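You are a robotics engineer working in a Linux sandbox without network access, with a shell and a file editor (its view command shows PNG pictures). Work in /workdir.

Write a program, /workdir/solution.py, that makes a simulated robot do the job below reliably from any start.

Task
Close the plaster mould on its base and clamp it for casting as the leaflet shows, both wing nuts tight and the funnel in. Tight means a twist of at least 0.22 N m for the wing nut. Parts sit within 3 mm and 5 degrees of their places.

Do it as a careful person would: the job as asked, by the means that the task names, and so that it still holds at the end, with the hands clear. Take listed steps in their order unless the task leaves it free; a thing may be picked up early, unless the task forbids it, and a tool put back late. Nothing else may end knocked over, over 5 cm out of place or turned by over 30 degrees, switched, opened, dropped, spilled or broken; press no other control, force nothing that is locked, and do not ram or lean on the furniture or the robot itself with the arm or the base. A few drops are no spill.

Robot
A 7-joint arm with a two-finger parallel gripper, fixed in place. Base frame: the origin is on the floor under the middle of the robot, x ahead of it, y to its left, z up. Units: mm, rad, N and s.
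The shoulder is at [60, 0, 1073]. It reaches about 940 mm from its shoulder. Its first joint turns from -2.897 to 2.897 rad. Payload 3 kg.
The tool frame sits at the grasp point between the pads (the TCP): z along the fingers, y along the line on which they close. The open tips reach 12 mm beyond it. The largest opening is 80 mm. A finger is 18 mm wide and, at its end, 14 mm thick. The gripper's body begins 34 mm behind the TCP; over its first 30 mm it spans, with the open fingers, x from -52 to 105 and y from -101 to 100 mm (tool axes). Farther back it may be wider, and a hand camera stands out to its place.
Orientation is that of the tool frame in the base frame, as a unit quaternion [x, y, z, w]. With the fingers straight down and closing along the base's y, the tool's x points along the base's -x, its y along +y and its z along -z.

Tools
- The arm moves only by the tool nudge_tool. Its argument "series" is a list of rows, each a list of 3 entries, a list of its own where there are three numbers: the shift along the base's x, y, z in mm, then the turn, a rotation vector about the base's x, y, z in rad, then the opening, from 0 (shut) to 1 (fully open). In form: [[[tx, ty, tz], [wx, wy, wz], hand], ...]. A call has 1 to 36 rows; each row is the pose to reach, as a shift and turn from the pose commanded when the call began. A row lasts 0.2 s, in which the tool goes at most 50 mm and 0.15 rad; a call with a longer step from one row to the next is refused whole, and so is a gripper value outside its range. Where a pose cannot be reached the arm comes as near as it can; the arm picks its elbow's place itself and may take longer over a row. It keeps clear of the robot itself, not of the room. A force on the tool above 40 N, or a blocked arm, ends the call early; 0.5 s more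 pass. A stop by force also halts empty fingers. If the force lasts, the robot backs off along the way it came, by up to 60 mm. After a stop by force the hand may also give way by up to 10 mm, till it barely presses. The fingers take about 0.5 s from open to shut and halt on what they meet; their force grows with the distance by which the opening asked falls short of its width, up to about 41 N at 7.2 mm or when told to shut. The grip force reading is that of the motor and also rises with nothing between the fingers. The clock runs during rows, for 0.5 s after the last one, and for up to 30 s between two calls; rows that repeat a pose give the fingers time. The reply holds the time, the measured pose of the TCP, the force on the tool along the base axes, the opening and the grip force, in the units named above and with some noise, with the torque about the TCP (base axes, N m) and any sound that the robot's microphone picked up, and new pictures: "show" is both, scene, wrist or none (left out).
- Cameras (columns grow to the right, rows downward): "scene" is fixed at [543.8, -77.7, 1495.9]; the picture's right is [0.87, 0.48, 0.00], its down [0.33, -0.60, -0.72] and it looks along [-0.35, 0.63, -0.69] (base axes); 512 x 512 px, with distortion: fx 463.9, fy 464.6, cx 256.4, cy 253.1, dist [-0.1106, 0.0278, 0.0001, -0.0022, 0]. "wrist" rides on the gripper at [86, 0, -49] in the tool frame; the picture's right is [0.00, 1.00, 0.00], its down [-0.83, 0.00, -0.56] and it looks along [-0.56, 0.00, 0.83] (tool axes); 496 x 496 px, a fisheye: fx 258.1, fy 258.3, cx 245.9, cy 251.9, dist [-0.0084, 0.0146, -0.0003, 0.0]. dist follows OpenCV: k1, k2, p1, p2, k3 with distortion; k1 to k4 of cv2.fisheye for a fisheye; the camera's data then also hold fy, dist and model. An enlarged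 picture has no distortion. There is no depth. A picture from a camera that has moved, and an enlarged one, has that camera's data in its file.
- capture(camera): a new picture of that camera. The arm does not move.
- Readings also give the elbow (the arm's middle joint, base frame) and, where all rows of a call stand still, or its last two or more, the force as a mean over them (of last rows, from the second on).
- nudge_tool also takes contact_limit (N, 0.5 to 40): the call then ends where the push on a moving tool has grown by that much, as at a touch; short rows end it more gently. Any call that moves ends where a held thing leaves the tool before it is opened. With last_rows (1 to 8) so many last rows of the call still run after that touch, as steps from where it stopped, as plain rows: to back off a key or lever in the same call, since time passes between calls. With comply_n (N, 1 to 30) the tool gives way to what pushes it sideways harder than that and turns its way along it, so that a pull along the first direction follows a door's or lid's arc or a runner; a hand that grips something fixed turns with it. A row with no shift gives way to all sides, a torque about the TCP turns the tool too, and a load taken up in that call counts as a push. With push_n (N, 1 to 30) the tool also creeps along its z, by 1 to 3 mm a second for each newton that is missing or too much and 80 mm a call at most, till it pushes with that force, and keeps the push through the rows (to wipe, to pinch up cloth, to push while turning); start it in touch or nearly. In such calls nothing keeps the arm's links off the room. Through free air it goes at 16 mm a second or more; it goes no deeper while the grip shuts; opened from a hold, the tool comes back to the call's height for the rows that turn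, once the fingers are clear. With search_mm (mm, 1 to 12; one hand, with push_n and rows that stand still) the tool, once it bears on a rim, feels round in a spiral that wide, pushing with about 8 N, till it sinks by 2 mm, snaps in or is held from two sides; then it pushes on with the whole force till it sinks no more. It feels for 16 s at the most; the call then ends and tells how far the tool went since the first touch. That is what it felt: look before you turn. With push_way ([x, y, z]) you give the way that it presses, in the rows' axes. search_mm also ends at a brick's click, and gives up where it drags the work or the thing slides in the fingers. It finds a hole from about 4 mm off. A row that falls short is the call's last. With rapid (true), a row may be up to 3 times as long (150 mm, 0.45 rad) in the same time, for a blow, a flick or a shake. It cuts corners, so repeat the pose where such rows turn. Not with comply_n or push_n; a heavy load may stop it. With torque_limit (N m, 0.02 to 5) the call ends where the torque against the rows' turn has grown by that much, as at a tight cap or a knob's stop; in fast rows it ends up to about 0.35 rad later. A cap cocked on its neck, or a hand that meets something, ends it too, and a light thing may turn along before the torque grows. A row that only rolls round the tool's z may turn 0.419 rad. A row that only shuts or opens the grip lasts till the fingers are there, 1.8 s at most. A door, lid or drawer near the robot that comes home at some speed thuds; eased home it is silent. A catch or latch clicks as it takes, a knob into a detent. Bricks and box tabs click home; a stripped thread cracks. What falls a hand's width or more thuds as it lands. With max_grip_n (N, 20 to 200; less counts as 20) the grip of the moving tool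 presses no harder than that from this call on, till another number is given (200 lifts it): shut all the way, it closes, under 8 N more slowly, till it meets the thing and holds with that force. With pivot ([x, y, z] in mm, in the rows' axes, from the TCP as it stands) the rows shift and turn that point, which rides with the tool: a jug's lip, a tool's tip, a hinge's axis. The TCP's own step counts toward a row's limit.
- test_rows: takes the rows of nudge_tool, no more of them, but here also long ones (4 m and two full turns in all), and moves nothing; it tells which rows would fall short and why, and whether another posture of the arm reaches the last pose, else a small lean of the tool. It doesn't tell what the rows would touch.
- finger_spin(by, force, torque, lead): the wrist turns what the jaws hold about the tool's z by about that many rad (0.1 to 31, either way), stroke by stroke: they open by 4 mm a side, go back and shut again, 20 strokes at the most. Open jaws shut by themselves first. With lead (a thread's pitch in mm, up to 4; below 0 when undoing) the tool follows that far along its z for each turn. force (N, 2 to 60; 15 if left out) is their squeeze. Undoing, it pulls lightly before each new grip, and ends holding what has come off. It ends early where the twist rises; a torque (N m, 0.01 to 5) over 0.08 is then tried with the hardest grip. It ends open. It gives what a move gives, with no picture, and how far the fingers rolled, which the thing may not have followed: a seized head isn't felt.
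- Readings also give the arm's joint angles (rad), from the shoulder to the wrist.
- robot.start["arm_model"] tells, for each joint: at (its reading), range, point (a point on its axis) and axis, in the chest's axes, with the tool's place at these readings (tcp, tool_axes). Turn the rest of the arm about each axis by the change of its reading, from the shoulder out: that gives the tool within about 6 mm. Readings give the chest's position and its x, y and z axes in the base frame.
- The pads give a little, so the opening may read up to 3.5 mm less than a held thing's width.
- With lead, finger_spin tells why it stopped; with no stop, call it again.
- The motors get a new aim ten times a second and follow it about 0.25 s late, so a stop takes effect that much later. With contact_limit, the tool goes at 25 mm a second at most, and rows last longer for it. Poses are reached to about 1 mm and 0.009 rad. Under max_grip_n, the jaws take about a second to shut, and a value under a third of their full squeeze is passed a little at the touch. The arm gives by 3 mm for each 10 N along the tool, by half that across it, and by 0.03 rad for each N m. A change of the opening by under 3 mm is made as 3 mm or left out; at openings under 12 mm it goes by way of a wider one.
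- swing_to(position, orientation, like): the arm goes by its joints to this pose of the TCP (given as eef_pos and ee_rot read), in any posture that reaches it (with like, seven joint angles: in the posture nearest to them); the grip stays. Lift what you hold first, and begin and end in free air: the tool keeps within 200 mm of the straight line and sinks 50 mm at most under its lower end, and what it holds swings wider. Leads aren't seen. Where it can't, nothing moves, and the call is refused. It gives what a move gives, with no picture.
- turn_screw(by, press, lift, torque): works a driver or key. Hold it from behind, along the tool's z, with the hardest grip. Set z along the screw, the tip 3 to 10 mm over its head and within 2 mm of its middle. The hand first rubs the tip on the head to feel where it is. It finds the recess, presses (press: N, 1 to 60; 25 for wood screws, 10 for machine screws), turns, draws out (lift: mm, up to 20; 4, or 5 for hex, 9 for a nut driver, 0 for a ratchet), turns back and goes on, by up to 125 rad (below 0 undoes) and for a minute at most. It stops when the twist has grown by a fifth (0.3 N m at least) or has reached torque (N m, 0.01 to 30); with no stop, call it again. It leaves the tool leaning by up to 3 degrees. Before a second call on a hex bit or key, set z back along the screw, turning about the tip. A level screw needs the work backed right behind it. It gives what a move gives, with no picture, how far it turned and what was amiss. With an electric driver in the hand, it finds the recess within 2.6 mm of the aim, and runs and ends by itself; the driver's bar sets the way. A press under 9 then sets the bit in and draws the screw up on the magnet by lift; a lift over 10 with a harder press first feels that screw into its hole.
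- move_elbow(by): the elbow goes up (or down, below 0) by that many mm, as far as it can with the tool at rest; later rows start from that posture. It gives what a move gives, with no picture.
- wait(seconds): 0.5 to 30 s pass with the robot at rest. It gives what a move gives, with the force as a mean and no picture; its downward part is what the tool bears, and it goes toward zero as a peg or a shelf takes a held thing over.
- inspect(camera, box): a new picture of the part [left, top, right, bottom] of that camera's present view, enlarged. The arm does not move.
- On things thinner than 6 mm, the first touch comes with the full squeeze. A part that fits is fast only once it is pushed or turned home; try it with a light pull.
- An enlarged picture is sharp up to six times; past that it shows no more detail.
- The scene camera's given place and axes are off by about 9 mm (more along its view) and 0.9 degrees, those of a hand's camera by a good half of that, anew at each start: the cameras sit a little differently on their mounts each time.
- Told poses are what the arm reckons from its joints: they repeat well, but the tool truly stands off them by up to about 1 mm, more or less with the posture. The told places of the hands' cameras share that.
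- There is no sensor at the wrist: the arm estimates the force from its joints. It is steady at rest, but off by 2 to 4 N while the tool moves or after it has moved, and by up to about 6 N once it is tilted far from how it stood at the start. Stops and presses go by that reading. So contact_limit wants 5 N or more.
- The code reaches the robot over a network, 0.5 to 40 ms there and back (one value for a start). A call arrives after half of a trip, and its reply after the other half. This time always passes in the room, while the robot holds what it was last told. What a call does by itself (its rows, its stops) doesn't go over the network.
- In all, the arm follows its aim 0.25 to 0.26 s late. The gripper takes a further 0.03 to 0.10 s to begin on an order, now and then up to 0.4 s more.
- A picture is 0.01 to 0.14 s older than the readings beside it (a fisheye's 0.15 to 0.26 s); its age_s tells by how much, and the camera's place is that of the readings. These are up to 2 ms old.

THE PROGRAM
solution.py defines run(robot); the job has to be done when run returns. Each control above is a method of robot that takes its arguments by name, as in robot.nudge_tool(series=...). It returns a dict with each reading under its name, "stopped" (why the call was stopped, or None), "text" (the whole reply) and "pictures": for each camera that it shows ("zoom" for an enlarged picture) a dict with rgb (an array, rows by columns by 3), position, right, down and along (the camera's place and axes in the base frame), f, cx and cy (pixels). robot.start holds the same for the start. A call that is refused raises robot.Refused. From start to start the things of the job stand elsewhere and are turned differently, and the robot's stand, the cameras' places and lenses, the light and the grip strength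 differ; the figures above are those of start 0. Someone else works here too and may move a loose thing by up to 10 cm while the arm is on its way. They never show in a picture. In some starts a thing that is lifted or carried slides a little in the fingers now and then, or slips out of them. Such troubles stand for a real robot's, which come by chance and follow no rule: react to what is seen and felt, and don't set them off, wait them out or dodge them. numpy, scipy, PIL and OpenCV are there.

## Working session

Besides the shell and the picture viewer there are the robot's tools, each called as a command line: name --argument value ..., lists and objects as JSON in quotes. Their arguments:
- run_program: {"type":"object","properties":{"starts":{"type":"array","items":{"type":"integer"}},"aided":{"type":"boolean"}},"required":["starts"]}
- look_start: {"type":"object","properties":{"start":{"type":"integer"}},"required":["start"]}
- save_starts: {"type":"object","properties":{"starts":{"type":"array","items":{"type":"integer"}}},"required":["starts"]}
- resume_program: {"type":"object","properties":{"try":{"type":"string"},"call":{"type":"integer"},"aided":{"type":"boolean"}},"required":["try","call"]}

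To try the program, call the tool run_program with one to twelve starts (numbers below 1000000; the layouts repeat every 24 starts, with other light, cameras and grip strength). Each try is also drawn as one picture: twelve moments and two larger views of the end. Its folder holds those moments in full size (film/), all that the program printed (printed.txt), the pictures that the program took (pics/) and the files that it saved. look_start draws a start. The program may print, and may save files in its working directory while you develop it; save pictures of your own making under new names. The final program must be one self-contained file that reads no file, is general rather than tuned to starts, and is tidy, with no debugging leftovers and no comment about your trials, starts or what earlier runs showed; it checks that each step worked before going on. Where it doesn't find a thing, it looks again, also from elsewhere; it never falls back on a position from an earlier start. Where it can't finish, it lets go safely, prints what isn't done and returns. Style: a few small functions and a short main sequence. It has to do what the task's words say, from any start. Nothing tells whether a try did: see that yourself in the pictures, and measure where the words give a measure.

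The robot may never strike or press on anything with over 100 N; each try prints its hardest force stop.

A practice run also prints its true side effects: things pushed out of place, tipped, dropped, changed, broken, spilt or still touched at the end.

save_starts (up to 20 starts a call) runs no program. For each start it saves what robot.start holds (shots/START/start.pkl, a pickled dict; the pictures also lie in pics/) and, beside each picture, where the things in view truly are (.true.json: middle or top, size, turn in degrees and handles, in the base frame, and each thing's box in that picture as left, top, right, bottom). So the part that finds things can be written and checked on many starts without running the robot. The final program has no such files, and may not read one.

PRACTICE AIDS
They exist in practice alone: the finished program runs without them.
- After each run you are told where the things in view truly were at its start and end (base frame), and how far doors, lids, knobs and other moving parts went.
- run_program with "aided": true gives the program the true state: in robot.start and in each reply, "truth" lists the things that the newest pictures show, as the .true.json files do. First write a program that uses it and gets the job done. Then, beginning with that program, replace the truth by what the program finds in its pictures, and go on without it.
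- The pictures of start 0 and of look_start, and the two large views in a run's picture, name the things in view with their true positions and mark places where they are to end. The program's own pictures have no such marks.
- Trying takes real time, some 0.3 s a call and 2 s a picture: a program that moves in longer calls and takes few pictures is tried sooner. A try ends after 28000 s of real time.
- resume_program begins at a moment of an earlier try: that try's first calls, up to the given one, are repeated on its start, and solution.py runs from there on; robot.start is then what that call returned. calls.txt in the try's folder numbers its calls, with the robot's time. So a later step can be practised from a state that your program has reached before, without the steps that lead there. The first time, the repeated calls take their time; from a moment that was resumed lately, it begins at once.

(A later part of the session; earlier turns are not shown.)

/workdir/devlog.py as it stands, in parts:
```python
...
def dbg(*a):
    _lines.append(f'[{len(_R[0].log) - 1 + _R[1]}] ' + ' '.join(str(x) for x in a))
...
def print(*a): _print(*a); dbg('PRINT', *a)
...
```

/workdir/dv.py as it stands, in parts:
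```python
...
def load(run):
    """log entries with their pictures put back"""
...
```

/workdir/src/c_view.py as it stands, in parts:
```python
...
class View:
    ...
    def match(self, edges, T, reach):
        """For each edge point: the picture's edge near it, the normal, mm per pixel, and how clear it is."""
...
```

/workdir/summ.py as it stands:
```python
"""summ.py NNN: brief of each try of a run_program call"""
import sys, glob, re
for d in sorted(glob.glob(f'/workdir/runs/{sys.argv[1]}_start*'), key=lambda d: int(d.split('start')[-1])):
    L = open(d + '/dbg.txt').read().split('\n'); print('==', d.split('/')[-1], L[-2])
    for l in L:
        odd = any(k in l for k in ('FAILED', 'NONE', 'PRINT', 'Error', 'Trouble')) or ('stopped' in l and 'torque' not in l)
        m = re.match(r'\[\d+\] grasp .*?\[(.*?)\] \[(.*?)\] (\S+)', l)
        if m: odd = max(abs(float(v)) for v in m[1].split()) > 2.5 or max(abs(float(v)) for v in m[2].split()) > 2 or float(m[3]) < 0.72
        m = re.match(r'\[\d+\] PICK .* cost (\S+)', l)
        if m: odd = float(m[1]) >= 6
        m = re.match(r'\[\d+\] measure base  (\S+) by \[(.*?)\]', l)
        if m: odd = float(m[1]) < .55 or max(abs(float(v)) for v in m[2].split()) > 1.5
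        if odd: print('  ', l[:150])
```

run_program --starts '[0,1,3,4,5,6,7,8,9,10]' --aided true

```text
start 0: the program ran to its end; ended at 669 s after 309 calls; force stops 0; side effects: none; picture: runs/018_start0/film.png
truly, at the start (base frame, mm): plaster foot plug middle [211.0, 754.0, 761.0], turned 126.0 degrees; plaster mould half middle [134.0, 823.0, 802.0], turned -173.0 degrees; plaster mould half middle [542.0, 385.0, 802.0], turned 162.0 degrees; mould yoke middle [319.0, 344.0, 773.0], turned -7.0 degrees; mould yoke middle [403.0, 405.0, 773.0], turned 25.0 degrees; plaster collar middle [-13.0, 642.0, 763.0], turned 72.0 degrees; clamp bar middle [139.0, 497.0, 758.0], turned -46.0 degrees; slip funnel middle [51.0, 730.0, 788.0], turned 148.0 degrees; wing nut middle [104.0, 697.0, 791.0], turned 58.0 degrees; wing nut middle [144.0, 671.0, 791.0], turned 58.0 degrees; funnel rest middle [94.0, 703.0, 768.0], turned -32.0 degrees
truly, at the end (base frame, mm): plaster mould half middle [242.0, 553.0, 820.0], turned 135.0 degrees; plaster mould half middle [268.0, 579.0, 820.0], turned -45.0 degrees; mould yoke middle [284.0, 537.0, 864.0], turned 135.0 degrees; mould yoke middle [226.0, 596.0, 864.0], turned -45.0 degrees; plaster collar middle [255.0, 566.0, 881.0], turned -77.0 degrees; clamp bar middle [254.0, 567.0, 902.0], turned -46.0 degrees; slip funnel middle [51.0, 730.0, 788.0], turned 148.0 degrees; wing nut middle [199.0, 621.0, 921.0], turned -87.0 degrees; wing nut middle [144.0, 671.0, 791.0], turned 58.0 degrees; blue picture tile middle [580.0, 212.0, 757.0], turned -140.0 degrees; casting base middle [254.0, 566.0, 835.0], turned -45.0 degrees; red picture tile middle [516.0, 141.0, 757.0], turned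 140.0 degrees; spares box back clip middle [742.0, 487.0, 836.0], turned to 0.0 degrees (shut 0.0, open 120.0); orange picture tile middle [587.0, 78.0, 757.0], turned 55.0 degrees
truly, parts that move: spares box back clip turns from 0 (shut) to 120 (open) degrees: 0 at the start, 0 to 0 on the way, 0 at the end
Trying again, as the second yoke is not in its place.
Trying again, as there is no way to take the wing nut.
Trying again, as there is no way to take the wing nut.
Trying again, as there is no way to take the wing nut.
Trying again, as there is no way to take the wing nut.
Trying again, as there is no way to take the wing nut.
Not done: ['second wing nut', 'funnel']

start 1: the program ran to its end; ended at 797 s after 337 calls; force stops 0; side effects: none; picture: runs/018_start1/film.png
truly, at the start (base frame, mm): plaster foot plug middle [427.0, 661.0, 761.0], turned -130.0 degrees; plaster mould half middle [289.0, 748.0, 802.0], turned 176.0 degrees; plaster mould half middle [647.0, 397.0, 802.0], turned -53.0 degrees; mould yoke middle [488.0, 234.0, 773.0], turned 35.0 degrees; mould yoke middle [552.0, 318.0, 773.0], turned -149.0 degrees; plaster collar middle [201.0, 468.0, 763.0], turned 48.0 degrees; clamp bar middle [327.0, 340.0, 758.0], turned 148.0 degrees; slip funnel middle [152.0, 624.0, 788.0], turned 148.0 degrees; wing nut middle [205.0, 592.0, 791.0], turned 58.0 degrees; wing nut middle [246.0, 567.0, 791.0], turned 58.0 degrees; casting base middle [396.0, 495.0, 835.0], turned -45.0 degrees; red picture tile middle [658.0, 71.0, 757.0], turned 140.0 degrees; blue picture tile middle [721.0, 141.0, 757.0], turned -140.0 degrees
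truly, at the end (base frame, mm): plaster mould half middle [404.0, 474.0, 820.0], turned 143.0 degrees; plaster mould half middle [426.0, 503.0, 820.0], turned -37.0 degrees; mould yoke middle [449.0, 463.0, 864.0], turned 142.0 degrees; mould yoke middle [375.0, 519.0, 864.0], turned 142.0 degrees; plaster collar middle [415.0, 489.0, 881.0], turned 175.0 degrees; clamp bar middle [415.0, 488.0, 902.0], turned 143.0 degrees; slip funnel middle [152.0, 624.0, 788.0], turned 148.0 degrees; wing nut middle [352.0, 535.0, 921.0], turned 83.0 degrees; wing nut middle [476.0, 442.0, 921.0], turned -80.0 degrees; casting base middle [414.0, 488.0, 835.0], turned -37.0 degrees; funnel rest middle [195.0, 598.0, 768.0], turned -32.0 degrees; leaflet middle [598.0, 758.0, 883.0], turned -59.0 degrees
truly, parts that move: spares box back clip turns from 0 (shut) to 120 (open) degrees: 0 at the start, 0 to 0 on the way, 0 at the end; tool box back clip turns from 0 (shut) to 120 (open) degrees: 0 at the start, 0 to 0 on the way, 0 at the end
Trying again, as the fingers met the wings of the nut.
Trying again, as the arm was stopped on its way (stopped in row 5: the held thing left the tool; the commanded pose is now the measured one).
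lution.py", line 1014, in recover
    raise RuntimeError("dropped")
RuntimeError: dropped

start 3: the program ran to its end; ended at 936 s after 408 calls; force stops 0; side effects: none; picture: runs/018_start3/film.png
truly, at the start (base frame, mm): plaster foot plug middle [847.0, 162.0, 761.0], turned 70.0 degrees; plaster mould half middle [551.0, 323.0, 802.0], turned -61.0 degrees; plaster mould half middle [712.0, -85.0, 802.0], turned 0.0 degrees; mould yoke middle [589.0, -183.0, 773.0], turned 161.0 degrees; mould yoke middle [807.0, -161.0, 773.0], turned 172.0 degrees; plaster collar middle [837.0, 299.0, 763.0], turned 93.0 degrees; clamp bar middle [528.0, 77.0, 758.0], turned -86.0 degrees; slip funnel middle [670.0, 366.0, 788.0], turned 91.0 degrees; wing nut middle [671.0, 304.0, 791.0], turned 1.0 degrees; wing nut middle [672.0, 256.0, 791.0], turned 1.0 degrees; casting base middle [680.0, 70.0, 835.0], turned -90.0 degrees
truly, at the end (base frame, mm): plaster mould half middle [662.0, 70.0, 820.0], turned 90.0 degrees; plaster mould half middle [699.0, 70.0, 820.0], turned -90.0 degrees; mould yoke middle [682.0, 111.0, 864.0], turned 90.0 degrees; mould yoke middle [681.0, 29.0, 864.0], turned 90.0 degrees; plaster collar middle [680.0, 70.0, 881.0], turned -162.0 degrees; clamp bar middle [680.0, 70.0, 902.0], turned -90.0 degrees; slip funnel middle [681.0, 70.0, 918.0], turned 90.0 degrees; wing nut middle [681.0, 148.0, 921.0], turned 17.0 degrees; wing nut middle [680.0, -8.0, 921.0], turned -134.0 degrees; casting base middle [680.0, 70.0, 835.0], turned -90.0 degrees; funnel rest middle [671.0, 316.0, 768.0], turned -89.0 degrees; leaflet middle [1013.0, 77.0, 883.0], turned -95.0 degrees
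truly, parts that move: spares box back clip turns from 0 (shut) to 120 (open) degrees: 0 at the start, 0 to 0 on the way, 0 at the end; rib box back clip turns from 0 (shut) to 120 (open) degrees: 0 at the start, 0 to 0 on the way, 0 at the end; roller box back clip turns from 0 (shut) to 120 (open) degrees: 0 at the start, 0 to 0 on the way, 0 at the end
Trying again, as the base is not where it was.
Not done: []

start 4: the program ran to its end; ended at 602 s after 288 calls; force stops 0; side effects: none; picture: runs/018_start4/film.png
truly, at the start (base frame, mm): plaster foot plug middle [168.0, 567.0, 761.0], turned 150.0 degrees; plaster mould half middle [235.0, 784.0, 802.0], turned -72.0 degrees; plaster mould half middle [662.0, 341.0, 802.0], turned -54.0 degrees; mould yoke middle [452.0, 352.0, 773.0], turned 14.0 degrees; mould yoke middle [577.0, 449.0, 773.0], turned 160.0 degrees; plaster collar middle [61.0, 653.0, 763.0], turned 34.0 degrees; clamp bar middle [280.0, 427.0, 758.0], turned -40.0 degrees; slip funnel middle [134.0, 729.0, 788.0], turned 142.0 degrees; wing nut middle [183.0, 691.0, 791.0], turned 52.0 degrees; wing nut middle [221.0, 661.0, 791.0], turned 52.0 degrees; casting base middle [361.0, 530.0, 835.0], turned -45.0 degrees; funnel rest middle [174.0, 698.0, 768.0], turned -38.0 degrees
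truly, at the end (base frame, mm): plaster mould half middle [348.0, 518.0, 820.0], turned 135.0 degrees; plaster mould half middle [374.0, 544.0, 820.0], turned -45.0 degrees; mould yoke middle [390.0, 502.0, 864.0], turned 135.0 degrees; mould yoke middle [332.0, 560.0, 864.0], turned -45.0 degrees; plaster collar middle [360.0, 532.0, 881.0], turned 42.0 degrees; clamp bar middle [360.0, 531.0, 902.0], turned -45.0 degrees; slip funnel middle [134.0, 729.0, 788.0], turned 142.0 degrees; wing nut middle [305.0, 586.0, 921.0], turned 84.0 degrees; wing nut middle [161.0, 587.0, 761.0], turned 15.0 degrees; funnel rest middle [173.0, 698.0, 768.0], turned -38.0 degrees; casting base middle [360.0, 531.0, 835.0], turned -45.0 degrees; green pencil middle [-23.0, 960.0, 753.0], turned 158.0 degrees; leaflet middle [558.0, 786.0, 883.0], turned -48.0 degrees
truly, parts that move: spares box back clip turns from 0 (shut) to 120 (open) degrees: 0 at the start, 0 to 0 on the way, 0 at the end
Trying again, as the fingers missed the collar.
Trying again, as the wing nut did not come up.
lution.py", line 1014, in recover
    raise RuntimeError("dropped")
RuntimeError: dropped

start 5: the program ran to its end; ended at 96 s after 44 calls; force stops 0; side effects: none; picture: runs/018_start5/film.png
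truly, at the start (base frame, mm): plaster foot plug middle [125.0, 560.0, 761.0], turned -54.0 degrees; plaster mould half middle [216.0, 852.0, 802.0], turned -62.0 degrees; plaster mould half middle [575.0, 358.0, 802.0], turned 69.0 degrees; mould yoke middle [521.0, 464.0, 773.0], turned 28.0 degrees; mould yoke middle [422.0, 337.0, 773.0], turned -93.0 degrees; plaster collar middle [265.0, 742.0, 763.0], turned -14.0 degrees; clamp bar middle [244.0, 453.0, 758.0], turned -48.0 degrees; slip funnel middle [126.0, 769.0, 788.0], turned 131.0 degrees; wing nut middle [167.0, 723.0, 791.0], turned 41.0 degrees; wing nut middle [198.0, 687.0, 791.0], turned 41.0 degrees; casting base middle [325.0, 566.0, 835.0], turned -45.0 degrees; red picture tile middle [587.0, 141.0, 757.0], turned 140.0 degrees; blue picture tile middle [651.0, 212.0, 757.0], turned -140.0 degrees
truly, at the end (base frame, mm): plaster foot plug middle [325.0, 566.0, 779.0], turned -24.0 degrees; plaster mould half middle [181.0, 823.0, 802.0], turned -58.0 degrees; plaster mould half middle [575.0, 358.0, 802.0], turned 69.0 degrees; mould yoke middle [521.0, 464.0, 773.0], turned 28.0 degrees; mould yoke middle [422.0, 337.0, 773.0], turned -93.0 degrees; plaster collar middle [265.0, 742.0, 763.0], turned -14.0 degrees; clamp bar middle [244.0, 453.0, 758.0], turned -48.0 degrees; slip funnel middle [126.0, 769.0, 788.0], turned 131.0 degrees; wing nut middle [167.0, 723.0, 791.0], turned 41.0 degrees; wing nut middle [198.0, 687.0, 791.0], turned 41.0 degrees; funnel rest middle [159.0, 732.0, 768.0], turned -49.0 degrees; casting base middle [325.0, 566.0, 835.0], turned -45.0 degrees; green pencil middle [-58.0, 996.0, 753.0], turned 158.0 degrees; leaflet middle [545.0, 763.0, 883.0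], turned -53.0 degrees
truly, parts that move: spares box back clip turns from 0 (shut) to 120 (open) degrees: 0 at the start, 0 to 0 on the way, 0 at the end; tool box back clip turns from 0 (shut) to 120 (open) degrees: 0 at the start, 0 to 0 on the way, 0 at the end
Trying again, as the arm was stopped on its way (stopped in row 6: the held thing left the tool; the commanded pose is now the measured one).
lution.py", line 1014, in recover
    raise RuntimeError("dropped")
RuntimeError: dropped

start 6: the program ran to its end; ended at 186 s after 89 calls; force stops 0; side effects: none; picture: runs/018_start6/film.png
truly, at the start (base frame, mm): plaster foot plug middle [257.0, 572.0, 761.0], turned -49.0 degrees; plaster mould half middle [299.0, 846.0, 802.0], turned 165.0 degrees; plaster mould half middle [674.0, 492.0, 802.0], turned 110.0 degrees; mould yoke middle [601.0, 365.0, 773.0], turned 135.0 degrees; mould yoke middle [504.0, 418.0, 773.0], turned 45.0 degrees; plaster collar middle [107.0, 645.0, 763.0], turned -101.0 degrees; clamp bar middle [396.0, 436.0, 758.0], turned -56.0 degrees; slip funnel middle [211.0, 732.0, 788.0], turned 134.0 degrees; wing nut middle [254.0, 687.0, 791.0], turned 44.0 degrees; wing nut middle [288.0, 653.0, 791.0], turned 44.0 degrees; red picture tile middle [693.0, 177.0, 757.0], turned 140.0 degrees; casting base middle [431.0, 601.0, 835.0], turned -45.0 degrees; blue picture tile middle [757.0, 247.0, 757.0], turned -140.0 degrees
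truly, at the end (base frame, mm): plaster foot plug middle [567.0, 483.0, 761.0], turned -67.0 degrees; plaster mould half middle [299.0, 846.0, 802.0], turned 165.0 degrees; plaster mould half middle [674.0, 492.0, 802.0], turned 110.0 degrees; mould yoke middle [601.0, 365.0, 773.0], turned 135.0 degrees; mould yoke middle [504.0, 418.0, 773.0], turned 45.0 degrees; plaster collar middle [107.0, 645.0, 763.0], turned -101.0 degrees; clamp bar middle [396.0, 436.0, 758.0], turned -56.0 degrees; slip funnel middle [211.0, 732.0, 788.0], turned 134.0 degrees; wing nut middle [254.0, 687.0, 791.0], turned 44.0 degrees; wing nut middle [288.0, 653.0, 791.0], turned 44.0 degrees; casting base middle [431.0, 601.0, 835.0], turned -45.0 degrees; leaflet middle [661.0, 807.0, 883.0], turned -43.0 degrees; blue picture tile middle [757.0, 247.0, 757.0], turned -140.0 degrees; red picture tile middle [693.0, 177.0, 757.0], turned 140.0 degrees; spares box back clip middle [919.0, 523.0, 836.0], turned to 0.0 degrees (shut 0.0, open 120.0); funnel rest middle [246.0, 696.0, 768.0], turned -46.0 degrees
truly, parts that move: spares box back clip turns from 0 (shut) to 120 (open) degrees: 0 at the start, 0 to 0 on the way, 0 at the end
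Trying again, as the fingers missed the plug.
Trying again, as the foot plug is not in its place.
Trying again, as the foot plug does not go down.
Trying again, as the arm was stopped on its way (stopped in row 5: the held thing left the tool; the commanded pose is now the measured one).
lution.py", line 1014, in recover
    raise RuntimeError("dropped")
RuntimeError: dropped

start 7: the program ran to its end; ended at 887 s after 388 calls; force stops 0; side effects: none; picture: runs/018_start7/film.png
truly, at the start (base frame, mm): plaster foot plug middle [231.0, 529.0, 761.0], turned -105.0 degrees; plaster mould half middle [362.0, 807.0, 802.0], turned -106.0 degrees; plaster mould half middle [523.0, 698.0, 802.0], turned 148.0 degrees; mould yoke middle [604.0, 258.0, 773.0], turned 80.0 degrees; mould yoke middle [656.0, 357.0, 773.0], turned -172.0 degrees; plaster collar middle [162.0, 668.0, 763.0], turned -66.0 degrees; clamp bar middle [413.0, 400.0, 758.0], turned -31.0 degrees; slip funnel middle [233.0, 748.0, 788.0], turned 129.0 degrees; wing nut middle [271.0, 699.0, 791.0], turned 39.0 degrees; wing nut middle [302.0, 662.0, 791.0], turned 39.0 degrees
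truly, at the end (base frame, mm): plaster mould half middle [480.0, 579.0, 820.0], turned -45.0 degrees; plaster mould half middle [454.0, 553.0, 820.0], turned 135.0 degrees; mould yoke middle [438.0, 595.0, 864.0], turned -46.0 degrees; mould yoke middle [496.0, 537.0, 864.0], turned 135.0 degrees; plaster collar middle [468.0, 566.0, 881.0], turned -96.0 degrees; clamp bar middle [467.0, 566.0, 902.0], turned -45.0 degrees; slip funnel middle [467.0, 566.0, 918.0], turned -46.0 degrees; wing nut middle [521.0, 510.0, 921.0], turned 79.0 degrees; wing nut middle [412.0, 621.0, 921.0], turned 75.0 degrees; casting base middle [467.0, 566.0, 835.0], turned -45.0 degrees; funnel rest middle [264.0, 709.0, 768.0], turned -51.0 degrees; leaflet middle [670.0, 826.0, 883.0], turned -43.0 degrees
truly, parts that move: spares box back clip turns from 0 (shut) to 120 (open) degrees: 0 at the start, 0 to 0 on the way, 0 at the end; rib box back clip turns from 0 (shut) to 120 (open) degrees: 0 at the start, 0 to 0 on the way, 0 at the end
Not done: []

start 8: the program ran to its end; ended at 136 s after 55 calls; force stops 0; side effects: none; picture: runs/018_start8/film.png
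truly, at the start (base frame, mm): plaster foot plug middle [211.0, 802.0, 761.0], turned 19.0 degrees; plaster mould half middle [303.0, 721.0, 802.0], turned 150.0 degrees; plaster mould half middle [513.0, 435.0, 802.0], turned -108.0 degrees; mould yoke middle [560.0, 307.0, 773.0], turned 149.0 degrees; mould yoke middle [595.0, 507.0, 773.0], turned -109.0 degrees; plaster collar middle [143.0, 579.0, 763.0], turned -97.0 degrees; clamp bar middle [285.0, 429.0, 758.0], turned -47.0 degrees; slip funnel middle [133.0, 727.0, 788.0], turned 138.0 degrees; wing nut middle [179.0, 686.0, 791.0], turned 48.0 degrees; wing nut middle [214.0, 654.0, 791.0], turned 48.0 degrees; casting base middle [361.0, 530.0, 835.0], turned -45.0 degrees
truly, at the end (base frame, mm): plaster foot plug middle [211.0, 802.0, 761.0], turned 19.0 degrees; plaster mould half middle [303.0, 721.0, 802.0], turned 150.0 degrees; plaster mould half middle [513.0, 435.0, 802.0], turned -108.0 degrees; mould yoke middle [560.0, 307.0, 773.0], turned 149.0 degrees; mould yoke middle [595.0, 507.0, 773.0], turned -109.0 degrees; plaster collar middle [143.0, 579.0, 763.0], turned -97.0 degrees; clamp bar middle [285.0, 429.0, 758.0], turned -47.0 degrees; slip funnel middle [133.0, 727.0, 788.0], turned 138.0 degrees; wing nut middle [179.0, 686.0, 791.0], turned 48.0 degrees; wing nut middle [214.0, 654.0, 791.0], turned 48.0 degrees; blue picture tile middle [686.0, 177.0, 757.0], turned -140.0 degrees; casting base middle [361.0, 530.0, 835.0], turned -45.0 degrees; red picture tile middle [622.0, 106.0, 757.0], turned 140.0 degrees; spares box back clip middle [848.0, 452.0, 836.0], turned to 0.0 degrees (shut 0.0, open 120.0); orange picture tile middle [693.0, 42.0, 757.0], turned 55.0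 degrees
truly, parts that move: spares box back clip turns from 0 (shut) to 120 (open) degrees: 0 at the start, 0 to 0 on the way, 0 at the end
Trying again, as there is no way to take the plug.
Trying again, as there is no way to take the plug.
Trying again, as there is no way to take the plug.
Trying again, as there is no way to take the plug.
Trying again, as there is no way to take the plug.
Trying again, as there is no way to take the plug.
Not done: ['foot plug', 'rear half', 'front half', 'first yoke', 'second yoke', 'collar', 'clamp bar', 'first wing nut', 'second wing nut', 'funnel']

start 9: the program ran to its end; ended at 308 s after 169 calls; force stops 0; side effects: none; picture: runs/018_start9/film.png
truly, at the start (base frame, mm): plaster foot plug middle [246.0, 605.0, 761.0], turned 90.0 degrees; plaster mould half middle [375.0, 792.0, 802.0], turned -102.0 degrees; plaster mould half middle [557.0, 657.0, 802.0], turned -47.0 degrees; mould yoke middle [623.0, 304.0, 773.0], turned 43.0 degrees; mould yoke middle [567.0, 429.0, 773.0], turned 94.0 degrees; plaster collar middle [143.0, 704.0, 763.0], turned -76.0 degrees; clamp bar middle [368.0, 456.0, 758.0], turned -35.0 degrees; slip funnel middle [261.0, 749.0, 788.0], turned 119.0 degrees; wing nut middle [291.0, 695.0, 791.0], turned 29.0 degrees; wing nut middle [314.0, 653.0, 791.0], turned 29.0 degrees; casting base middle [467.0, 566.0, 835.0], turned -45.0 degrees; funnel rest middle [285.0, 706.0, 768.0], turned -61.0 degrees
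truly, at the end (base frame, mm): plaster mould half middle [454.0, 553.0, 820.0], turned 135.0 degrees; plaster mould half middle [480.0, 580.0, 820.0], turned -45.0 degrees; mould yoke middle [496.0, 538.0, 864.0], turned 136.0 degrees; mould yoke middle [438.0, 595.0, 864.0], turned 135.0 degrees; plaster collar middle [467.0, 566.0, 881.0], turned -76.0 degrees; clamp bar middle [467.0, 566.0, 902.0], turned -45.0 degrees; slip funnel middle [261.0, 749.0, 788.0], turned 119.0 degrees; wing nut middle [396.0, 724.0, 759.0], turned 70.0 degrees; wing nut middle [314.0, 653.0, 791.0], turned 29.0 degrees; funnel rest middle [285.0, 705.0, 768.0], turned -61.0 degrees; casting base middle [467.0, 566.0, 835.0], turned -45.0 degrees; leaflet middle [700.0, 765.0, 883.0], turned -51.0 degrees
truly, parts that move: spares box back clip turns from 0 (shut) to 120 (open) degrees: 0 at the start, 0 to 0 on the way, 0 at the end
Trying again, as the arm was stopped on its way (stopped in row 15: the held thing left the tool; the commanded pose is now the measured one).
lution.py", line 1014, in recover
    raise RuntimeError("dropped")
RuntimeError: dropped

start 10: the program ran to its end; ended at 201 s after 110 calls; force stops 0; side effects: none; picture: runs/018_start10/film.png
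truly, at the start (base frame, mm): plaster foot plug middle [240.0, 768.0, 761.0], turned -28.0 degrees; plaster mould half middle [345.0, 700.0, 802.0], turned 70.0 degrees; plaster mould half middle [694.0, 450.0, 802.0], turned 26.0 degrees; mould yoke middle [522.0, 400.0, 773.0], turned -79.0 degrees; mould yoke middle [548.0, 234.0, 773.0], turned 76.0 degrees; plaster collar middle [105.0, 663.0, 763.0], turned -122.0 degrees; clamp bar middle [342.0, 344.0, 758.0], turned 143.0 degrees; slip funnel middle [219.0, 680.0, 788.0], turned 131.0 degrees; wing nut middle [260.0, 634.0, 791.0], turned 41.0 degrees; wing nut middle [292.0, 598.0, 791.0], turned 41.0 degrees; funnel rest middle [252.0, 643.0, 768.0], turned -49.0 degrees
truly, at the end (base frame, mm): plaster mould half middle [409.0, 508.0, 820.0], turned -45.0 degrees; mould yoke middle [425.0, 466.0, 864.0], turned 136.0 degrees; plaster collar middle [124.0, 659.0, 763.0], turned -134.0 degrees; slip funnel middle [219.0, 680.0, 788.0], turned 131.0 degrees; wing nut middle [260.0, 634.0, 791.0], turned 41.0 degrees; funnel rest middle [252.0, 643.0, 768.0], turned -49.0 degrees; casting base middle [396.0, 495.0, 835.0], turned -45.0 degrees; green pencil middle [13.0, 925.0, 753.0], turned 158.0 degrees; leaflet middle [570.0, 751.0, 883.0], turned -52.0 degrees
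truly, parts that move: spares box back clip turns from 0 (shut) to 120 (open) degrees: 0 at the start, 0 to 0 on the way, 0 at the end; roller box back clip turns from 0 (shut) to 120 (open) degrees: 0 at the start, 0 to 0 on the way, 0 at the end; tool box back clip turns from 0 (shut) to 120 (open) degrees: 0 at the start, 0 to 0 on the way, 0 at the end
Trying again, as the arm was stopped on its way (stopped in row 5: the held thing left the tool; the commanded pose is now the measured one).
lution.py", line 1014, in recover
    raise RuntimeError("dropped")
RuntimeError: dropped
```

```bash
cd /workdir; python3 summ.py 018
```

```text
== 018_start0 [309] cpu 67
   [19] spot mould half 3 0.30 next 0.29 [-45.6 -70.9 -18. ] yaw 178.3 tilt 0.0 NONE
   [19] spot mould half 3 0.30 next 0.29 [-45.6 -70.9 -18. ] yaw 178.3 tilt 0.0 NONE
   [21] spot mould half 4 0.26 next 0.25 [-20.7 -71.1 -18. ] yaw 179.2 tilt 0.0 NONE
   [41] PICK mould half cost 9.0 lean -9 [-277.7   75.2   69.4] yaw -128.1 tilt 9.1 room 30 spare 12 twist -79
   [50] grasp mould half [-0.9  0.1  0.1] [ 2.4  2.2 -0.3] 0.89 w 42.4
   [121] PRINT Trying again, as the second yoke is not in its place.
   [169] grasp bar [ 0.5 -0.1  0.1] [-0.1 -3.2  0.1] 0.87 w 37.8
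   [279] PRINT Trying again, as there is no way to take the wing nut.
   [285] PRINT Trying again, as there is no way to take the wing nut.
   [291] PRINT Trying again, as there is no way to take the wing nut.
   [297] PRINT Trying again, as there is no way to take the wing nut.
   [303] PRINT Trying again, as there is no way to take the wing nut.
   [309] PRINT Not done: ['second wing nut', 'funnel']
== 018_start1 [337] cpu 43
   [324] PRINT Trying again, as the fingers met the wings of the nut.
   [337]    stopped: stopped in row 5: the held thing left the tool; the commanded pose is  F [-3.3, 0.8, -0.7] Mz -0.27 [451.4, 440.7, 965.4]
   [337] PRINT Trying again, as the arm was stopped on its way (stopped in row 5: the held thing left the tool; the commanded pose is now the measured on
       raise Trouble(f"the arm was stopped on its way ({arm.reply['stopped']})")
   <run_path>.Trouble: the arm was stopped on its way (stopped in row 5: the held thing left the tool; the commanded pose is now the measured one)
       raise RuntimeError("dropped")
   RuntimeError: dropped
== 018_start3 [408] cpu 50
   [28] grasp plug [-4.   0.   5.4] [-0.   0.4 -0. ] 0.84 w 46.9
   [48] PICK mould half cost 6.0 lean 0 [152.8  53.7  68.9] yaw -90.0 tilt 0.1 room 17 spare 120 twist 7
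   [153] measure base  0.00 by [ 0.2  0.  -0.3] [-0.  -0.1 -0.1]  FAILED
   [153] PRINT Trying again, as the base is not where it was.
   [408] PRINT Not done: []
== 018_start4 [288] cpu 50
   [28] grasp plug [0.5 0.5 0.2] [-0.   0.4 -0. ] 0.71 w 46.9
   [35] PICK mould half cost 6.0 lean 0 [-247.3   79.6   68.6] yaw -26.8 tilt 0.1 room 28 spare 17 twist 32
   [57] grasp mould half [0.2 1.  2.9] [ 1.3 -0.1  0. ] 0.92 w 33.0
   [87] grasp mould half [ 0.1 -0.3  5.9] [-1.9  0.4  0.2] 0.91 w 32.7
   [138] PRINT Trying again, as the fingers missed the collar.
   [146] spot collar 1 0.19 next 0.19 [-306.6 -114.   -18.8] yaw -0.2 tilt 0.1 NONE
   [163] PICK bar cost 8.5 lean 0 [ -61.1 -137.7   -1.5] yaw 4.7 tilt 35.9 room 11 spare 223 twist 36
   [278] grasp wing nut [-1.9  0.4  3.2] [-0.3  0.1 -0. ] 0.73 w 39.1
   [288]    stopped: stopped in row 4: the held thing left the tool; the commanded pose is  F [-1.4, -0.4, -0.3] Mz -0.1 [160.5, 586.7, 790.0]
   [288] PRINT Trying again, as the wing nut did not come up.
       raise Trouble(f"the {thing.kind.name} did not come up")
   <run_path>.Trouble: the wing nut did not come up
       raise RuntimeError("dropped")
   RuntimeError: dropped
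== 018_start5 [44] cpu 24
   [3] spot base 1 0.27 next 0.21 [267.3 484.6 765.4] yaw 45.3 tilt 0.2 NONE
   [37] PICK mould half cost 10.5 lean 0 [-258.2  119.1   71.1] yaw -16.7 tilt 35.9 room 25 spare 25 twist 64
   [44]    stopped: stopped in row 6: the held thing left the tool; the commanded pose is  F [-0.1, -1.3, -1.1] Mz -0.2 [181.0, 796.9, 906.9]
   [44] PRINT Trying again, as the arm was stopped on its way (stopped in row 6: the held thing left the tool; the commanded pose is now the measured one
       raise Trouble(f"the arm was stopped on its way ({arm.reply['stopped']})")
   <run_path>.Trouble: the arm was stopped on its way (stopped in row 6: the held thing left the tool; the commanded pose is now the measured one)
       raise RuntimeError("dropped")
   RuntimeError: dropped
== 018_start6 [89] cpu 33
   [26] PRINT Trying again, as the fingers missed the plug.
   [34] spot plug 1 0.18 next 0.17 [ -92.3 -157.3  -19. ] yaw -0.0 tilt 0.0 NONE
   [51] PRINT Trying again, as the foot plug is not in its place.
   [68] PRINT Trying again, as the foot plug does not go down.
   [89]    stopped: stopped in row 5: the held thing left the tool; the commanded pose is  F [1.5, -1.7, -0.9] Mz -0.09 [559.1, 497.6, 844.2]
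   [89] PRINT Trying again, as the arm was stopped on its way (stopped in row 5: the held thing left the tool; the commanded pose is now the measured one
       raise Trouble(f"the arm was stopped on its way ({arm.reply['stopped']})")
   <run_path>.Trouble: the arm was stopped on its way (stopped in row 5: the held thing left the tool; the commanded pose is now the measured one)
       raise RuntimeError("dropped")
   RuntimeError: dropped
== 018_start7 [388] cpu 46
   [35] PICK mould half cost 9.0 lean 0 [-230.1   77.    71.4] yaw -60.8 tilt 24.0 room 19 spare 34 twist 7
   [48] PICK mould half cost 12.5 lean 18 [-30.4 134.4  68.8] yaw 12.7 tilt 18.0 room 26 spare 22 twist 94
   [58] grasp mould half [-0.4 -0.1 -0.1] [-1.   2.5  0.2] 0.92 w 42.1
   [388] PRINT Not done: []
== 018_start8 [55] cpu 47
   [19] PRINT Trying again, as there is no way to take the plug.
   [25] PRINT Trying again, as there is no way to take the plug.
   [31] PRINT Trying again, as there is no way to take the plug.
   [37] PRINT Trying again, as there is no way to take the plug.
   [43] PRINT Trying again, as there is no way to take the plug.
   [49] PRINT Trying again, as there is no way to take the plug.
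   [55] PRINT Not done: ['foot plug', 'rear half', 'front half', 'first yoke', 'second yoke', 'collar', 'clamp bar', 'first wing nut', 'second wing nut',
== 018_start9 [169] cpu 40
   [3] spot base 1 0.31 next 0.30 [452.6 583.9 768. ] yaw 44.4 tilt 0.3 NONE
   [37] PICK mould half cost 9.0 lean 9 [ 23.3 129.2  68.8] yaw -1.7 tilt 9.0 room 19 spare 8 twist 81
   [46] grasp mould half [-0.   0.   3.2] [-0.2  1.6  0.1] 0.90 w 42.1
   [50] PICK mould half cost 9.0 lean 0 [-209.2   75.7   71.3] yaw -56.8 tilt 24.0 room 26 spare 43 twist 15
   [72] grasp mould half [0.4 0.7 6.1] [ 1.9  0.1 -0.1] 0.92 w 32.8
   [90] grasp mould half [0.4 0.7 3.8] [ 1.8 -0.1 -0.1] 0.89 w 32.8
   [107] grasp yoke [-0.9 -0.1  1.2] [-0.   4.5  0.1] 0.90 w 15.2
   [169]    stopped: stopped in row 15: the held thing left the tool; the commanded pose is F [-1.2, -0.2, 0.8] Mz 0.0 [368.1, 647.5, 942.1]
   [169] PRINT Trying again, as the arm was stopped on its way (stopped in row 15: the held thing left the tool; the commanded pose is now the measured o
       raise Trouble(f"the arm was stopped on its way ({arm.reply['stopped']})")
   <run_path>.Trouble: the arm was stopped on its way (stopped in row 15: the held thing left the tool; the commanded pose is now the measured one)
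       raise RuntimeError("dropped")
   RuntimeError: dropped
== 018_start10 [110] cpu 31
   [3] spot base 1 0.35 next 0.31 [391.1 480.4 763.9] yaw -45.2 tilt 0.3 NONE
   [46] grasp mould half [0.3 0.8 7.3] [1.8 0.9 0.2] 0.93 w 32.6
   [80] grasp yoke [-0.4 -0.1  1.7] [-0.2  4.3  0.2] 0.88 w 15.4
   [110]    stopped: stopped in row 5: the held thing left the tool; the commanded pose is  F [-1.1, -2.2, 1.1] Mz -0.09 [134.5, 644.5, 819.3]
   [110] PRINT Trying again, as the arm was stopped on its way (stopped in row 5: the held thing left the tool; the commanded pose is now the measured on
       raise Trouble(f"the arm was stopped on its way ({arm.reply['stopped']})")
   <run_path>.Trouble: the arm was stopped on its way (stopped in row 5: the held thing left the tool; the commanded pose is now the measured one)
       raise RuntimeError("dropped")
   RuntimeError: dropped
```

```bash
cd /workdir && cat > seg.sh <<'E'
#!/bin/bash
# seg.sh RUN from to
awk -v a=$2 -v b=$3 'match($0,/^\[[0-9]+\]/){n=substr($0,2,RLENGTH-2)+0; if(n>=a&&n<=b)print substr($0,1,150)}' /workdir/runs/$1/dbg.txt
E
cat > calls.py <<'E'
"""calls.py RUN from to name"""
import sys,pickle
L=pickle.load(open(f'/workdir/runs/{sys.argv[1]}/log.pkl','rb')); off=int(sys.argv[5]) if len(sys.argv)>5 else 0
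for i in range(int(sys.argv[2]),min(int(sys.argv[3])+1,len(L)+off)):
    n,k,r=L[i-off]
    if n=='nudge_tool': print(i,len(k['series']),r['eef_pos'],'w',r['gripper_width'],r['gripper_force'],'F',r['ft_force'],(r['stopped'] or '')[8:40],[(*[int(c) for c in t['centre']],int(t['yaw']),t['tilt']) for t in r.get('truth') or [] if any(w in t['name'] for w in sys.argv[4].split(','))])
E
chmod +x seg.sh; ./seg.sh 018_start0 108 135; echo; ./seg.sh 018_start1 295 337; python3 calls.py 018_start1 305 326 nut,base; echo; ./seg.sh 018_start6 19 89; python3 calls.py 018_start6 20 70 plug
```

```text
[114] grasp yoke [-0.3 -0.2  0.6] [ 0.1 -0.6 -0.3] 0.87 w 15.1
[114] measure base  0.82 by [-0.2 -0.3  0.5] [ 0.  -0.1  0. ]  
[116] lower True [ 0.1  1.2 -1. ] [0.3, -2.1, 7.9]
[121] measure base  0.83 by [ 0.  -0.1 -0. ] [-0.  0.  0.]  
[121] measure yoke  0.90 by [-0.3  1.4 -0.2] [ 1.6  0.1 -0.1] [-42.    2.4  71.4] yaw -0.3 tilt 1.7 
[121] PRINT Trying again, as the second yoke is not in its place.
[127] PICK yoke cost 0.0 lean 0 [-42.   34.  119.4] yaw -90.3 tilt 1.7 room 7 spare 157 twist -29
[129] spot yoke 1 0.93 next 0.24 [-42.7   0.8  71.7] yaw -0.2 tilt 0.1 

[297] measure wing nut  0.93 by [-0.   0.3  0.1] [-0.1 -0.   0. ] [ 78.3  -0.2 142.6] yaw -88.2 tilt 0.1 
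[303] measure wing nut  0.93 by [-0.1  0.1  0. ] [ 0.1 -0.1  0.5] [ 78.2  -0.3 142. ] yaw 92.1 tilt 0.1 
[305]    stopped: stopped in row 27: the torque grew by the amount asked; the commanded  F [-3.0, -1.1, 0.5] Mz -0.34 [450.9, 440.5, 929.2]
[309] measure wing nut  0.94 by [-0.2  0.3 -0.1] [-0.1 -0.4 -2.4] [ 78.2   0.1 141.5] yaw -38.2 tilt 0.4 
[311]    stopped: stopped in row 10: the torque grew by the amount asked; the commanded  F [-1.5, -0.2, -0.2] Mz 0.08 [450.8, 440.4, 928.7]
[315] measure wing nut  0.94 by [-0.4 -0.2  0.1] [ 0.  0. -0.] [ 77.7   0.2 141.6] yaw -43.0 tilt 0.3 
[317] measure wing nut  0.94 by [-0.1 -0.  -0.2] [-0.1 -0.2  0.3] [-78.3   0.3 141.1] yaw 125.0 tilt 0.1 
[319]    stopped: stopped in row 10: the torque grew by the amount asked; the commanded  F [-2.9, 0.2, 0.0] Mz -0.27 [340.9, 550.6, 928.2]
[323] measure wing nut  0.94 by [-0.2  0.2 -0.1] [ 0.2 -0.1 -1.7] [-78.3  -0.  141. ] yaw 120.4 tilt 0.1 
[324] PRINT Trying again, as the fingers met the wings of the nut.
[330] PICK wing nut cost 0.0 lean 0 [ 77.6   0.3 162.6] yaw 47.0 tilt 0.3 room 14 spare 206 twist 133
[332] spot wing nut 1 0.82 next 0.65 [ 77.6  -0.2 141.4] yaw -42.7 tilt 0.0 
[337]    stopped: stopped in row 5: the held thing left the tool; the commanded pose is  F [-3.3, 0.8, -0.7] Mz -0.27 [451.4, 440.7, 965.4]
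[337] PRINT Trying again, as the arm was stopped on its way (stopped in row 5: the held thing left the tool; the commanded pose is now the measured on
[337] Traceback (most recent call last):
[337] cpu 43
305 34 [450.9, 440.5, 929.2] w 27.2 0.1 F [-3.0, -1.1, 0.5] in row 27: the torque grew by th [(341, 551, 921, 80, 0), (451, 440, 921, -83, 0), (396, 495, 835, -45, 0)]
306 3 [451.1, 440.5, 929.1] w 27.2 0.1 F [-3.1, -1.2, -0.2]  [(341, 551, 921, 80, 0), (451, 440, 921, -83, 0), (396, 495, 835, -45, 0)]
307 4 [450.9, 440.6, 959.3] w 27.2 0.0 F [-2.3, 0.8, -3.1]  [(341, 551, 921, 80, 0), (451, 440, 921, -83, 0), (396, 495, 835, -45, 0)]
308 7 [450.7, 440.5, 958.4] w 27.2 0.1 F [-4.6, 0.3, 0.4]  [(341, 551, 921, 80, 0), (451, 440, 921, -83, 0), (396, 495, 835, -45, 0)]
310 8 [451.2, 440.0, 927.8] w 27.2 0.0 F [-3.1, 0.6, 1.4]  [(341, 551, 921, 80, 0), (451, 440, 921, -83, 0), (396, 495, 835, -45, 0)]
311 22 [450.8, 440.4, 928.7] w 25.4 8.0 F [-1.5, -0.2, -0.2] in row 10: the torque grew by th [(341, 551, 921, 80, 0), (451, 440, 921, -88, 0), (396, 495, 835, -45, 0)]
312 3 [450.7, 440.0, 928.7] w 26.4 0.1 F [-3.4, -0.1, 0.7]  [(341, 551, 921, 80, 0), (451, 440, 921, -88, 0), (396, 495, 835, -45, 0)]
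313 4 [450.6, 439.6, 958.5] w 26.4 0.0 F [-2.3, 0.0, -0.7]  [(341, 551, 921, 80, 0), (451, 440, 921, -88, 0), (396, 495, 835, -45, 0)]
314 7 [451.1, 439.8, 958.6] w 26.4 0.1 F [-2.7, 0.4, 0.2]  [(341, 551, 921, 80, 0), (451, 440, 921, -88, 0), (396, 495, 835, -45, 0)]
316 7 [341.4, 551.5, 958.3] w 26.4 0.0 F [-4.3, 0.7, 0.0]  [(341, 551, 921, 80, 0), (451, 440, 921, -88, 0), (396, 495, 835, -45, 0)]
318 8 [341.2, 550.9, 928.4] w 26.4 0.1 F [-2.8, 1.5, 0.9]  [(341, 551, 921, 80, 0), (451, 440, 921, -88, 0), (396, 495, 835, -45, 0)]
319 17 [340.9, 550.6, 928.2] w 25.3 2.2 F [-2.9, 0.2, 0.0] in row 10: the torque grew by th [(341, 551, 921, 75, 0), (451, 440, 921, -88, 0), (396, 495, 835, -45, 0)]
320 3 [340.9, 550.8, 928.2] w 25.4 0.1 F [-2.5, -0.9, -0.5]  [(341, 551, 921, 75, 0), (451, 440, 921, -88, 0), (396, 495, 835, -45, 0)]
321 4 [340.8, 551.0, 958.3] w 25.4 0.1 F [-1.9, -0.2, 0.0]  [(341, 551, 921, 75, 0), (451, 440, 921, -88, 0), (396, 495, 835, -45, 0)]
322 7 [340.8, 552.0, 958.3] w 25.4 0.1 F [-3.7, 0.4, -0.3]  [(341, 551, 921, 75, 0), (451, 440, 921, -88, 0), (396, 495, 835, -45, 0)]
324 26 [340.3, 552.4, 945.2] w 25.4 0.0 F [-3.6, 0.3, 1.4] in row 14: the force on the tool [(341, 551, 921, 75, 0), (451, 440, 921, -88, 0), (396, 495, 835, -45, 0)]
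325 23 [375.7, 474.5, 1067.8] w 25.4 0.0 F [-2.8, -0.3, -0.8]  [(341, 551, 921, 75, 0), (451, 440, 921, -88, 0), (396, 495, 835, -45, 0)]

[19] spot leaflet 3 0.50 next 0.48 [  5.8 307.2 -18. ] yaw 2.3 tilt 0.0 
[19] spot bar 3 0.83 next 0.44 [  92.3 -141.7  -18. ] yaw 169.3 tilt 0.0 
[19] spot rest 3 0.78 next 0.55 [-197.6  -64.3  -18. ] yaw -0.9 tilt 0.0 
[19] spot mould half 3 0.81 next 0.80 [-275.   95.  -18.] yaw -150.1 tilt 0.0 
[19] spot mould half 3 0.80 next 0.27 [256.9 111.  -18. ] yaw 155.0 tilt 0.0 
[19] spot yoke 3 0.81 next 0.80 [181.6 -78.1 -18. ] yaw 90.2 tilt 0.0 
[19] spot yoke 3 0.80 next 0.58 [287.4 -46.5 -18. ] yaw -0.4 tilt 0.0 
[19] spot collar 3 0.72 next 0.32 [-259.7 -198.1  -18. ] yaw 0.0 tilt 0.0 
[19] spot plug 3 0.81 next 0.36 [-101.8 -143.3  -18. ] yaw -0.0 tilt 0.0 
[19] spot funnel 3 0.64 next 0.30 [-247.6  -63.6   12. ] yaw -0.9 tilt 0.0 
[19] spot wing nut 3 0.76 next 0.62 [-137.6  -65.1   12. ] yaw 89.1 tilt 0.0 
[19] spot wing nut 3 0.77 next 0.65 [-185.6  -64.6   12. ] yaw 89.4 tilt 0.0 
[19] PICK plug cost 0.0 lean 0 [-101.8 -143.3   -3.5] yaw 75.0 tilt 0.0 room 11 spare 185 twist 139
[21] spot plug 1 0.89 next 0.24 [-105.8 -143.7  -18.9] yaw -0.0 tilt 0.0 
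[26] PRINT Trying again, as the fingers missed the plug.
[32] PICK plug cost 0.0 lean 0 [-105.8 -143.7   -4.4] yaw 75.0 tilt 0.0 room 11 spare 184 twist 139
[34] spot plug 1 0.18 next 0.17 [ -92.3 -157.3  -19. ] yaw -0.0 tilt 0.0 NONE
[35] spot plug 1 0.85 next 0.28 [-178.  -131.4  -18.9] yaw -0.0 tilt 0.0 
[35] PICK plug cost 0.0 lean 0 [-178.  -131.4   -4.4] yaw -90.0 tilt 0.0 room 5 spare 139 twist -32
[37] spot plug 1 0.90 next 0.27 [-177.  -131.6  -18.1] yaw -0.0 tilt 0.0 
[44] grasp plug [ 0.4 -0.  -0.5] [-0.1  0.4  0. ] 0.77 w 46.4
[44] measure base  0.93 by [ 0.4 -0.1  0.2] [0.  0.1 0.1]  
[46] lower True [ 0.2  0.8 -0.1] [1.9, -0.2, 0.8]
[51] measure base  0.94 by [0.  0.1 0.7] [-0.  -0.1 -0. ]  
[51] measure plug  0.61 by [-0.9 -0.2 -2.4] [-0.5  0.2  0. ] [-0.6 -0.2 -2.5] yaw 60.6 tilt 0.3 
[51] PRINT Trying again, as the foot plug is not in its place.
[57] PICK plug cost 0.0 lean 0 [-0.7 -0.1 12. ] yaw -29.4 tilt 0.3 room 7 spare 87 twist 47
[59] spot plug 1 0.90 next 0.25 [-1.2  0.2 -1.7] yaw 60.6 tilt 0.0 
[66] grasp plug [ 0.4 -0.  -1. ] [0.2 0.5 0. ] 0.74 w 46.4
[66] measure base  0.95 by [-0.4  0.2 -0.5] [0.  0.1 0. ]  
[68] lower False [0.6 0.4 4. ] [0.8, 0.2, -3.3]
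[68] PRINT Trying again, as the foot plug does not go down.
[72] grasp plug [ 0.  -0.  -0.2] [0.  0.2 0. ] 0.83 w 46.4
[73] lower False [-0.2 -0.1  5.7] [2.3, -0.6, 1.6]
[82] PICK plug cost 0.0 lean 0 [179.9  19.9  -3.3] yaw -135.0 tilt 0.1 room 4 spare 84 twist -44
[84] spot plug 1 0.92 next 0.25 [180.1  18.9 -18.4] yaw -30.0 tilt 0.1 
[89]    stopped: stopped in row 5: the held thing left the tool; the commanded pose is  F [1.5, -1.7, -0.9] Mz -0.09 [559.1, 497.6, 844.2]
[89] PRINT Trying again, as the arm was stopped on its way (stopped in row 5: the held thing left the tool; the commanded pose is now the measured one
[89] Traceback (most recent call last):
[89] cpu 33
20 30 [257.0, 572.0, 817.6] w 57.9 0.1 F [1.4, -0.3, -0.8]  [(224, 618, 761, -54, 0)]
22 5 [255.3, 574.1, 787.3] w 57.9 0.1 F [0.9, -0.4, -1.3]  [(213, 634, 761, -55, 0)]
23 7 [254.4, 574.7, 763.1] w 57.9 0.2 F [2.1, -0.8, -1.2]  [(213, 634, 761, -55, 0)]
24 3 [255.1, 574.8, 763.2] w 0.0 33.6 F [-0.3, 0.3, -2.1]  [(213, 634, 761, -55, 0)]
25 3 [255.1, 574.8, 763.2] w 57.9 0.1 F [-0.3, 0.3, -2.0]  [(213, 634, 761, -55, 0)]
26 2 [254.9, 574.2, 787.2] w 57.9 0.0 F [0.6, -1.8, -2.2]  [(213, 634, 761, -55, 0)]
27 33 [409.5, 579.9, 1068.0] w 57.9 0.0 F [1.4, -3.1, -1.4]  [(213, 634, 761, -55, 0)]
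29 10 [225.7, 749.3, 1048.0] w 57.9 0.0 F [0.0, 0.0, -1.7]  [(213, 634, 761, -55, 0)]
31 18 [579.0, 395.2, 1048.3] w 57.9 0.2 F [2.4, -1.3, -2.2]  [(213, 634, 761, -55, 0)]
33 30 [254.1, 573.9, 816.4] w 57.9 0.0 F [0.0, -0.1, -1.7]  [(213, 634, 761, -55, 0)]
36 26 [211.8, 633.8, 817.4] w 57.9 0.2 F [2.3, -2.2, -0.7]  [(213, 634, 761, -55, 0)]
38 4 [214.0, 633.5, 787.6] w 57.9 0.0 F [1.0, 0.4, -2.0]  [(213, 634, 761, -55, 0)]
39 7 [212.7, 633.9, 764.0] w 57.9 0.1 F [1.0, -0.6, 0.0]  [(213, 634, 761, -55, 0)]
40 3 [212.6, 634.0, 764.1] w 46.4 43.4 F [0.9, -0.3, -1.1]  [(212, 634, 761, -55, 0)]
41 4 [212.8, 633.7, 783.9] w 46.4 44.0 F [1.8, -1.4, -3.8]  [(213, 633, 781, -55, 0)]
42 22 [431.4, 600.2, 804.4] w 46.4 43.9 F [1.2, -0.4, -1.0]  [(431, 600, 801, 4, 0)]
45 2 [430.9, 600.7, 797.2] w 46.4 44.1 F [-0.3, -1.1, -3.0]  [(431, 601, 794, 5, 0)]
46 10 [431.4, 601.6, 781.9] w 46.4 43.8 F [1.9, -0.2, 0.8] in row 10: the force on the tool [(431, 602, 779, 5, 0)]
47 2 [431.5, 601.6, 781.9] w 46.4 44.3 F [2.1, 0.0, 0.1]  [(431, 602, 779, 5, 0)]
48 3 [431.5, 601.6, 781.9] w 54.4 0.1 F [2.3, 0.1, -0.2]  [(431, 602, 779, 5, 0)]
49 8 [431.2, 601.6, 833.4] w 54.4 0.1 F [1.0, -1.1, -1.6]  [(431, 602, 779, 5, 0)]
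52 17 [410.5, 579.4, 1068.7] w 54.4 0.0 F [2.2, 0.5, -3.3]  [(431, 602, 779, 5, 0)]
54 10 [225.9, 749.3, 1048.5] w 54.4 0.1 F [2.7, -3.6, -2.2]  [(431, 602, 779, 5, 0)]
56 18 [579.8, 395.6, 1048.3] w 54.4 0.1 F [0.5, -2.6, -0.7]  [(431, 602, 779, 5, 0)]
58 18 [430.6, 601.2, 833.6] w 58.6 0.1 F [1.6, 1.4, -1.9]  [(431, 602, 779, 5, 0)]
60 4 [431.1, 602.1, 805.6] w 58.6 0.1 F [1.5, -3.4, -0.9]  [(431, 602, 779, 5, 0)]
61 8 [430.8, 601.4, 781.5] w 58.6 0.1 F [0.5, -0.9, -0.1]  [(431, 602, 779, 5, 0)]
62 3 [430.8, 601.4, 781.5] w 46.4 43.5 F [1.0, -0.8, 0.0]  [(431, 601, 779, 5, 0)]
63 4 [430.5, 601.2, 802.0] w 46.4 43.5 F [-0.2, -1.7, -4.4]  [(430, 601, 799, 5, 0)]
64 4 [431.4, 600.7, 805.0] w 46.4 44.0 F [-0.4, -2.1, -2.2]  [(431, 601, 802, 4, 0)]
67 2 [431.3, 601.1, 797.1] w 46.4 44.2 F [0.4, -0.6, -1.7]  [(431, 601, 794, 5, 0)]
68 10 [431.8, 601.7, 785.8] w 46.4 43.9 F [0.8, 0.2, -3.3] in row 9: the force on the tool  [(432, 602, 783, 4, 0)]
69 6 [431.3, 601.0, 830.6] w 46.4 44.2 F [2.2, 0.7, -3.4]  [(431, 601, 828, 4, 0)]
70 26 [572.6, 487.6, 781.6] w 46.4 44.0 F [-0.8, -2.1, -2.1]  [(572, 488, 779, -85, 0)]
```

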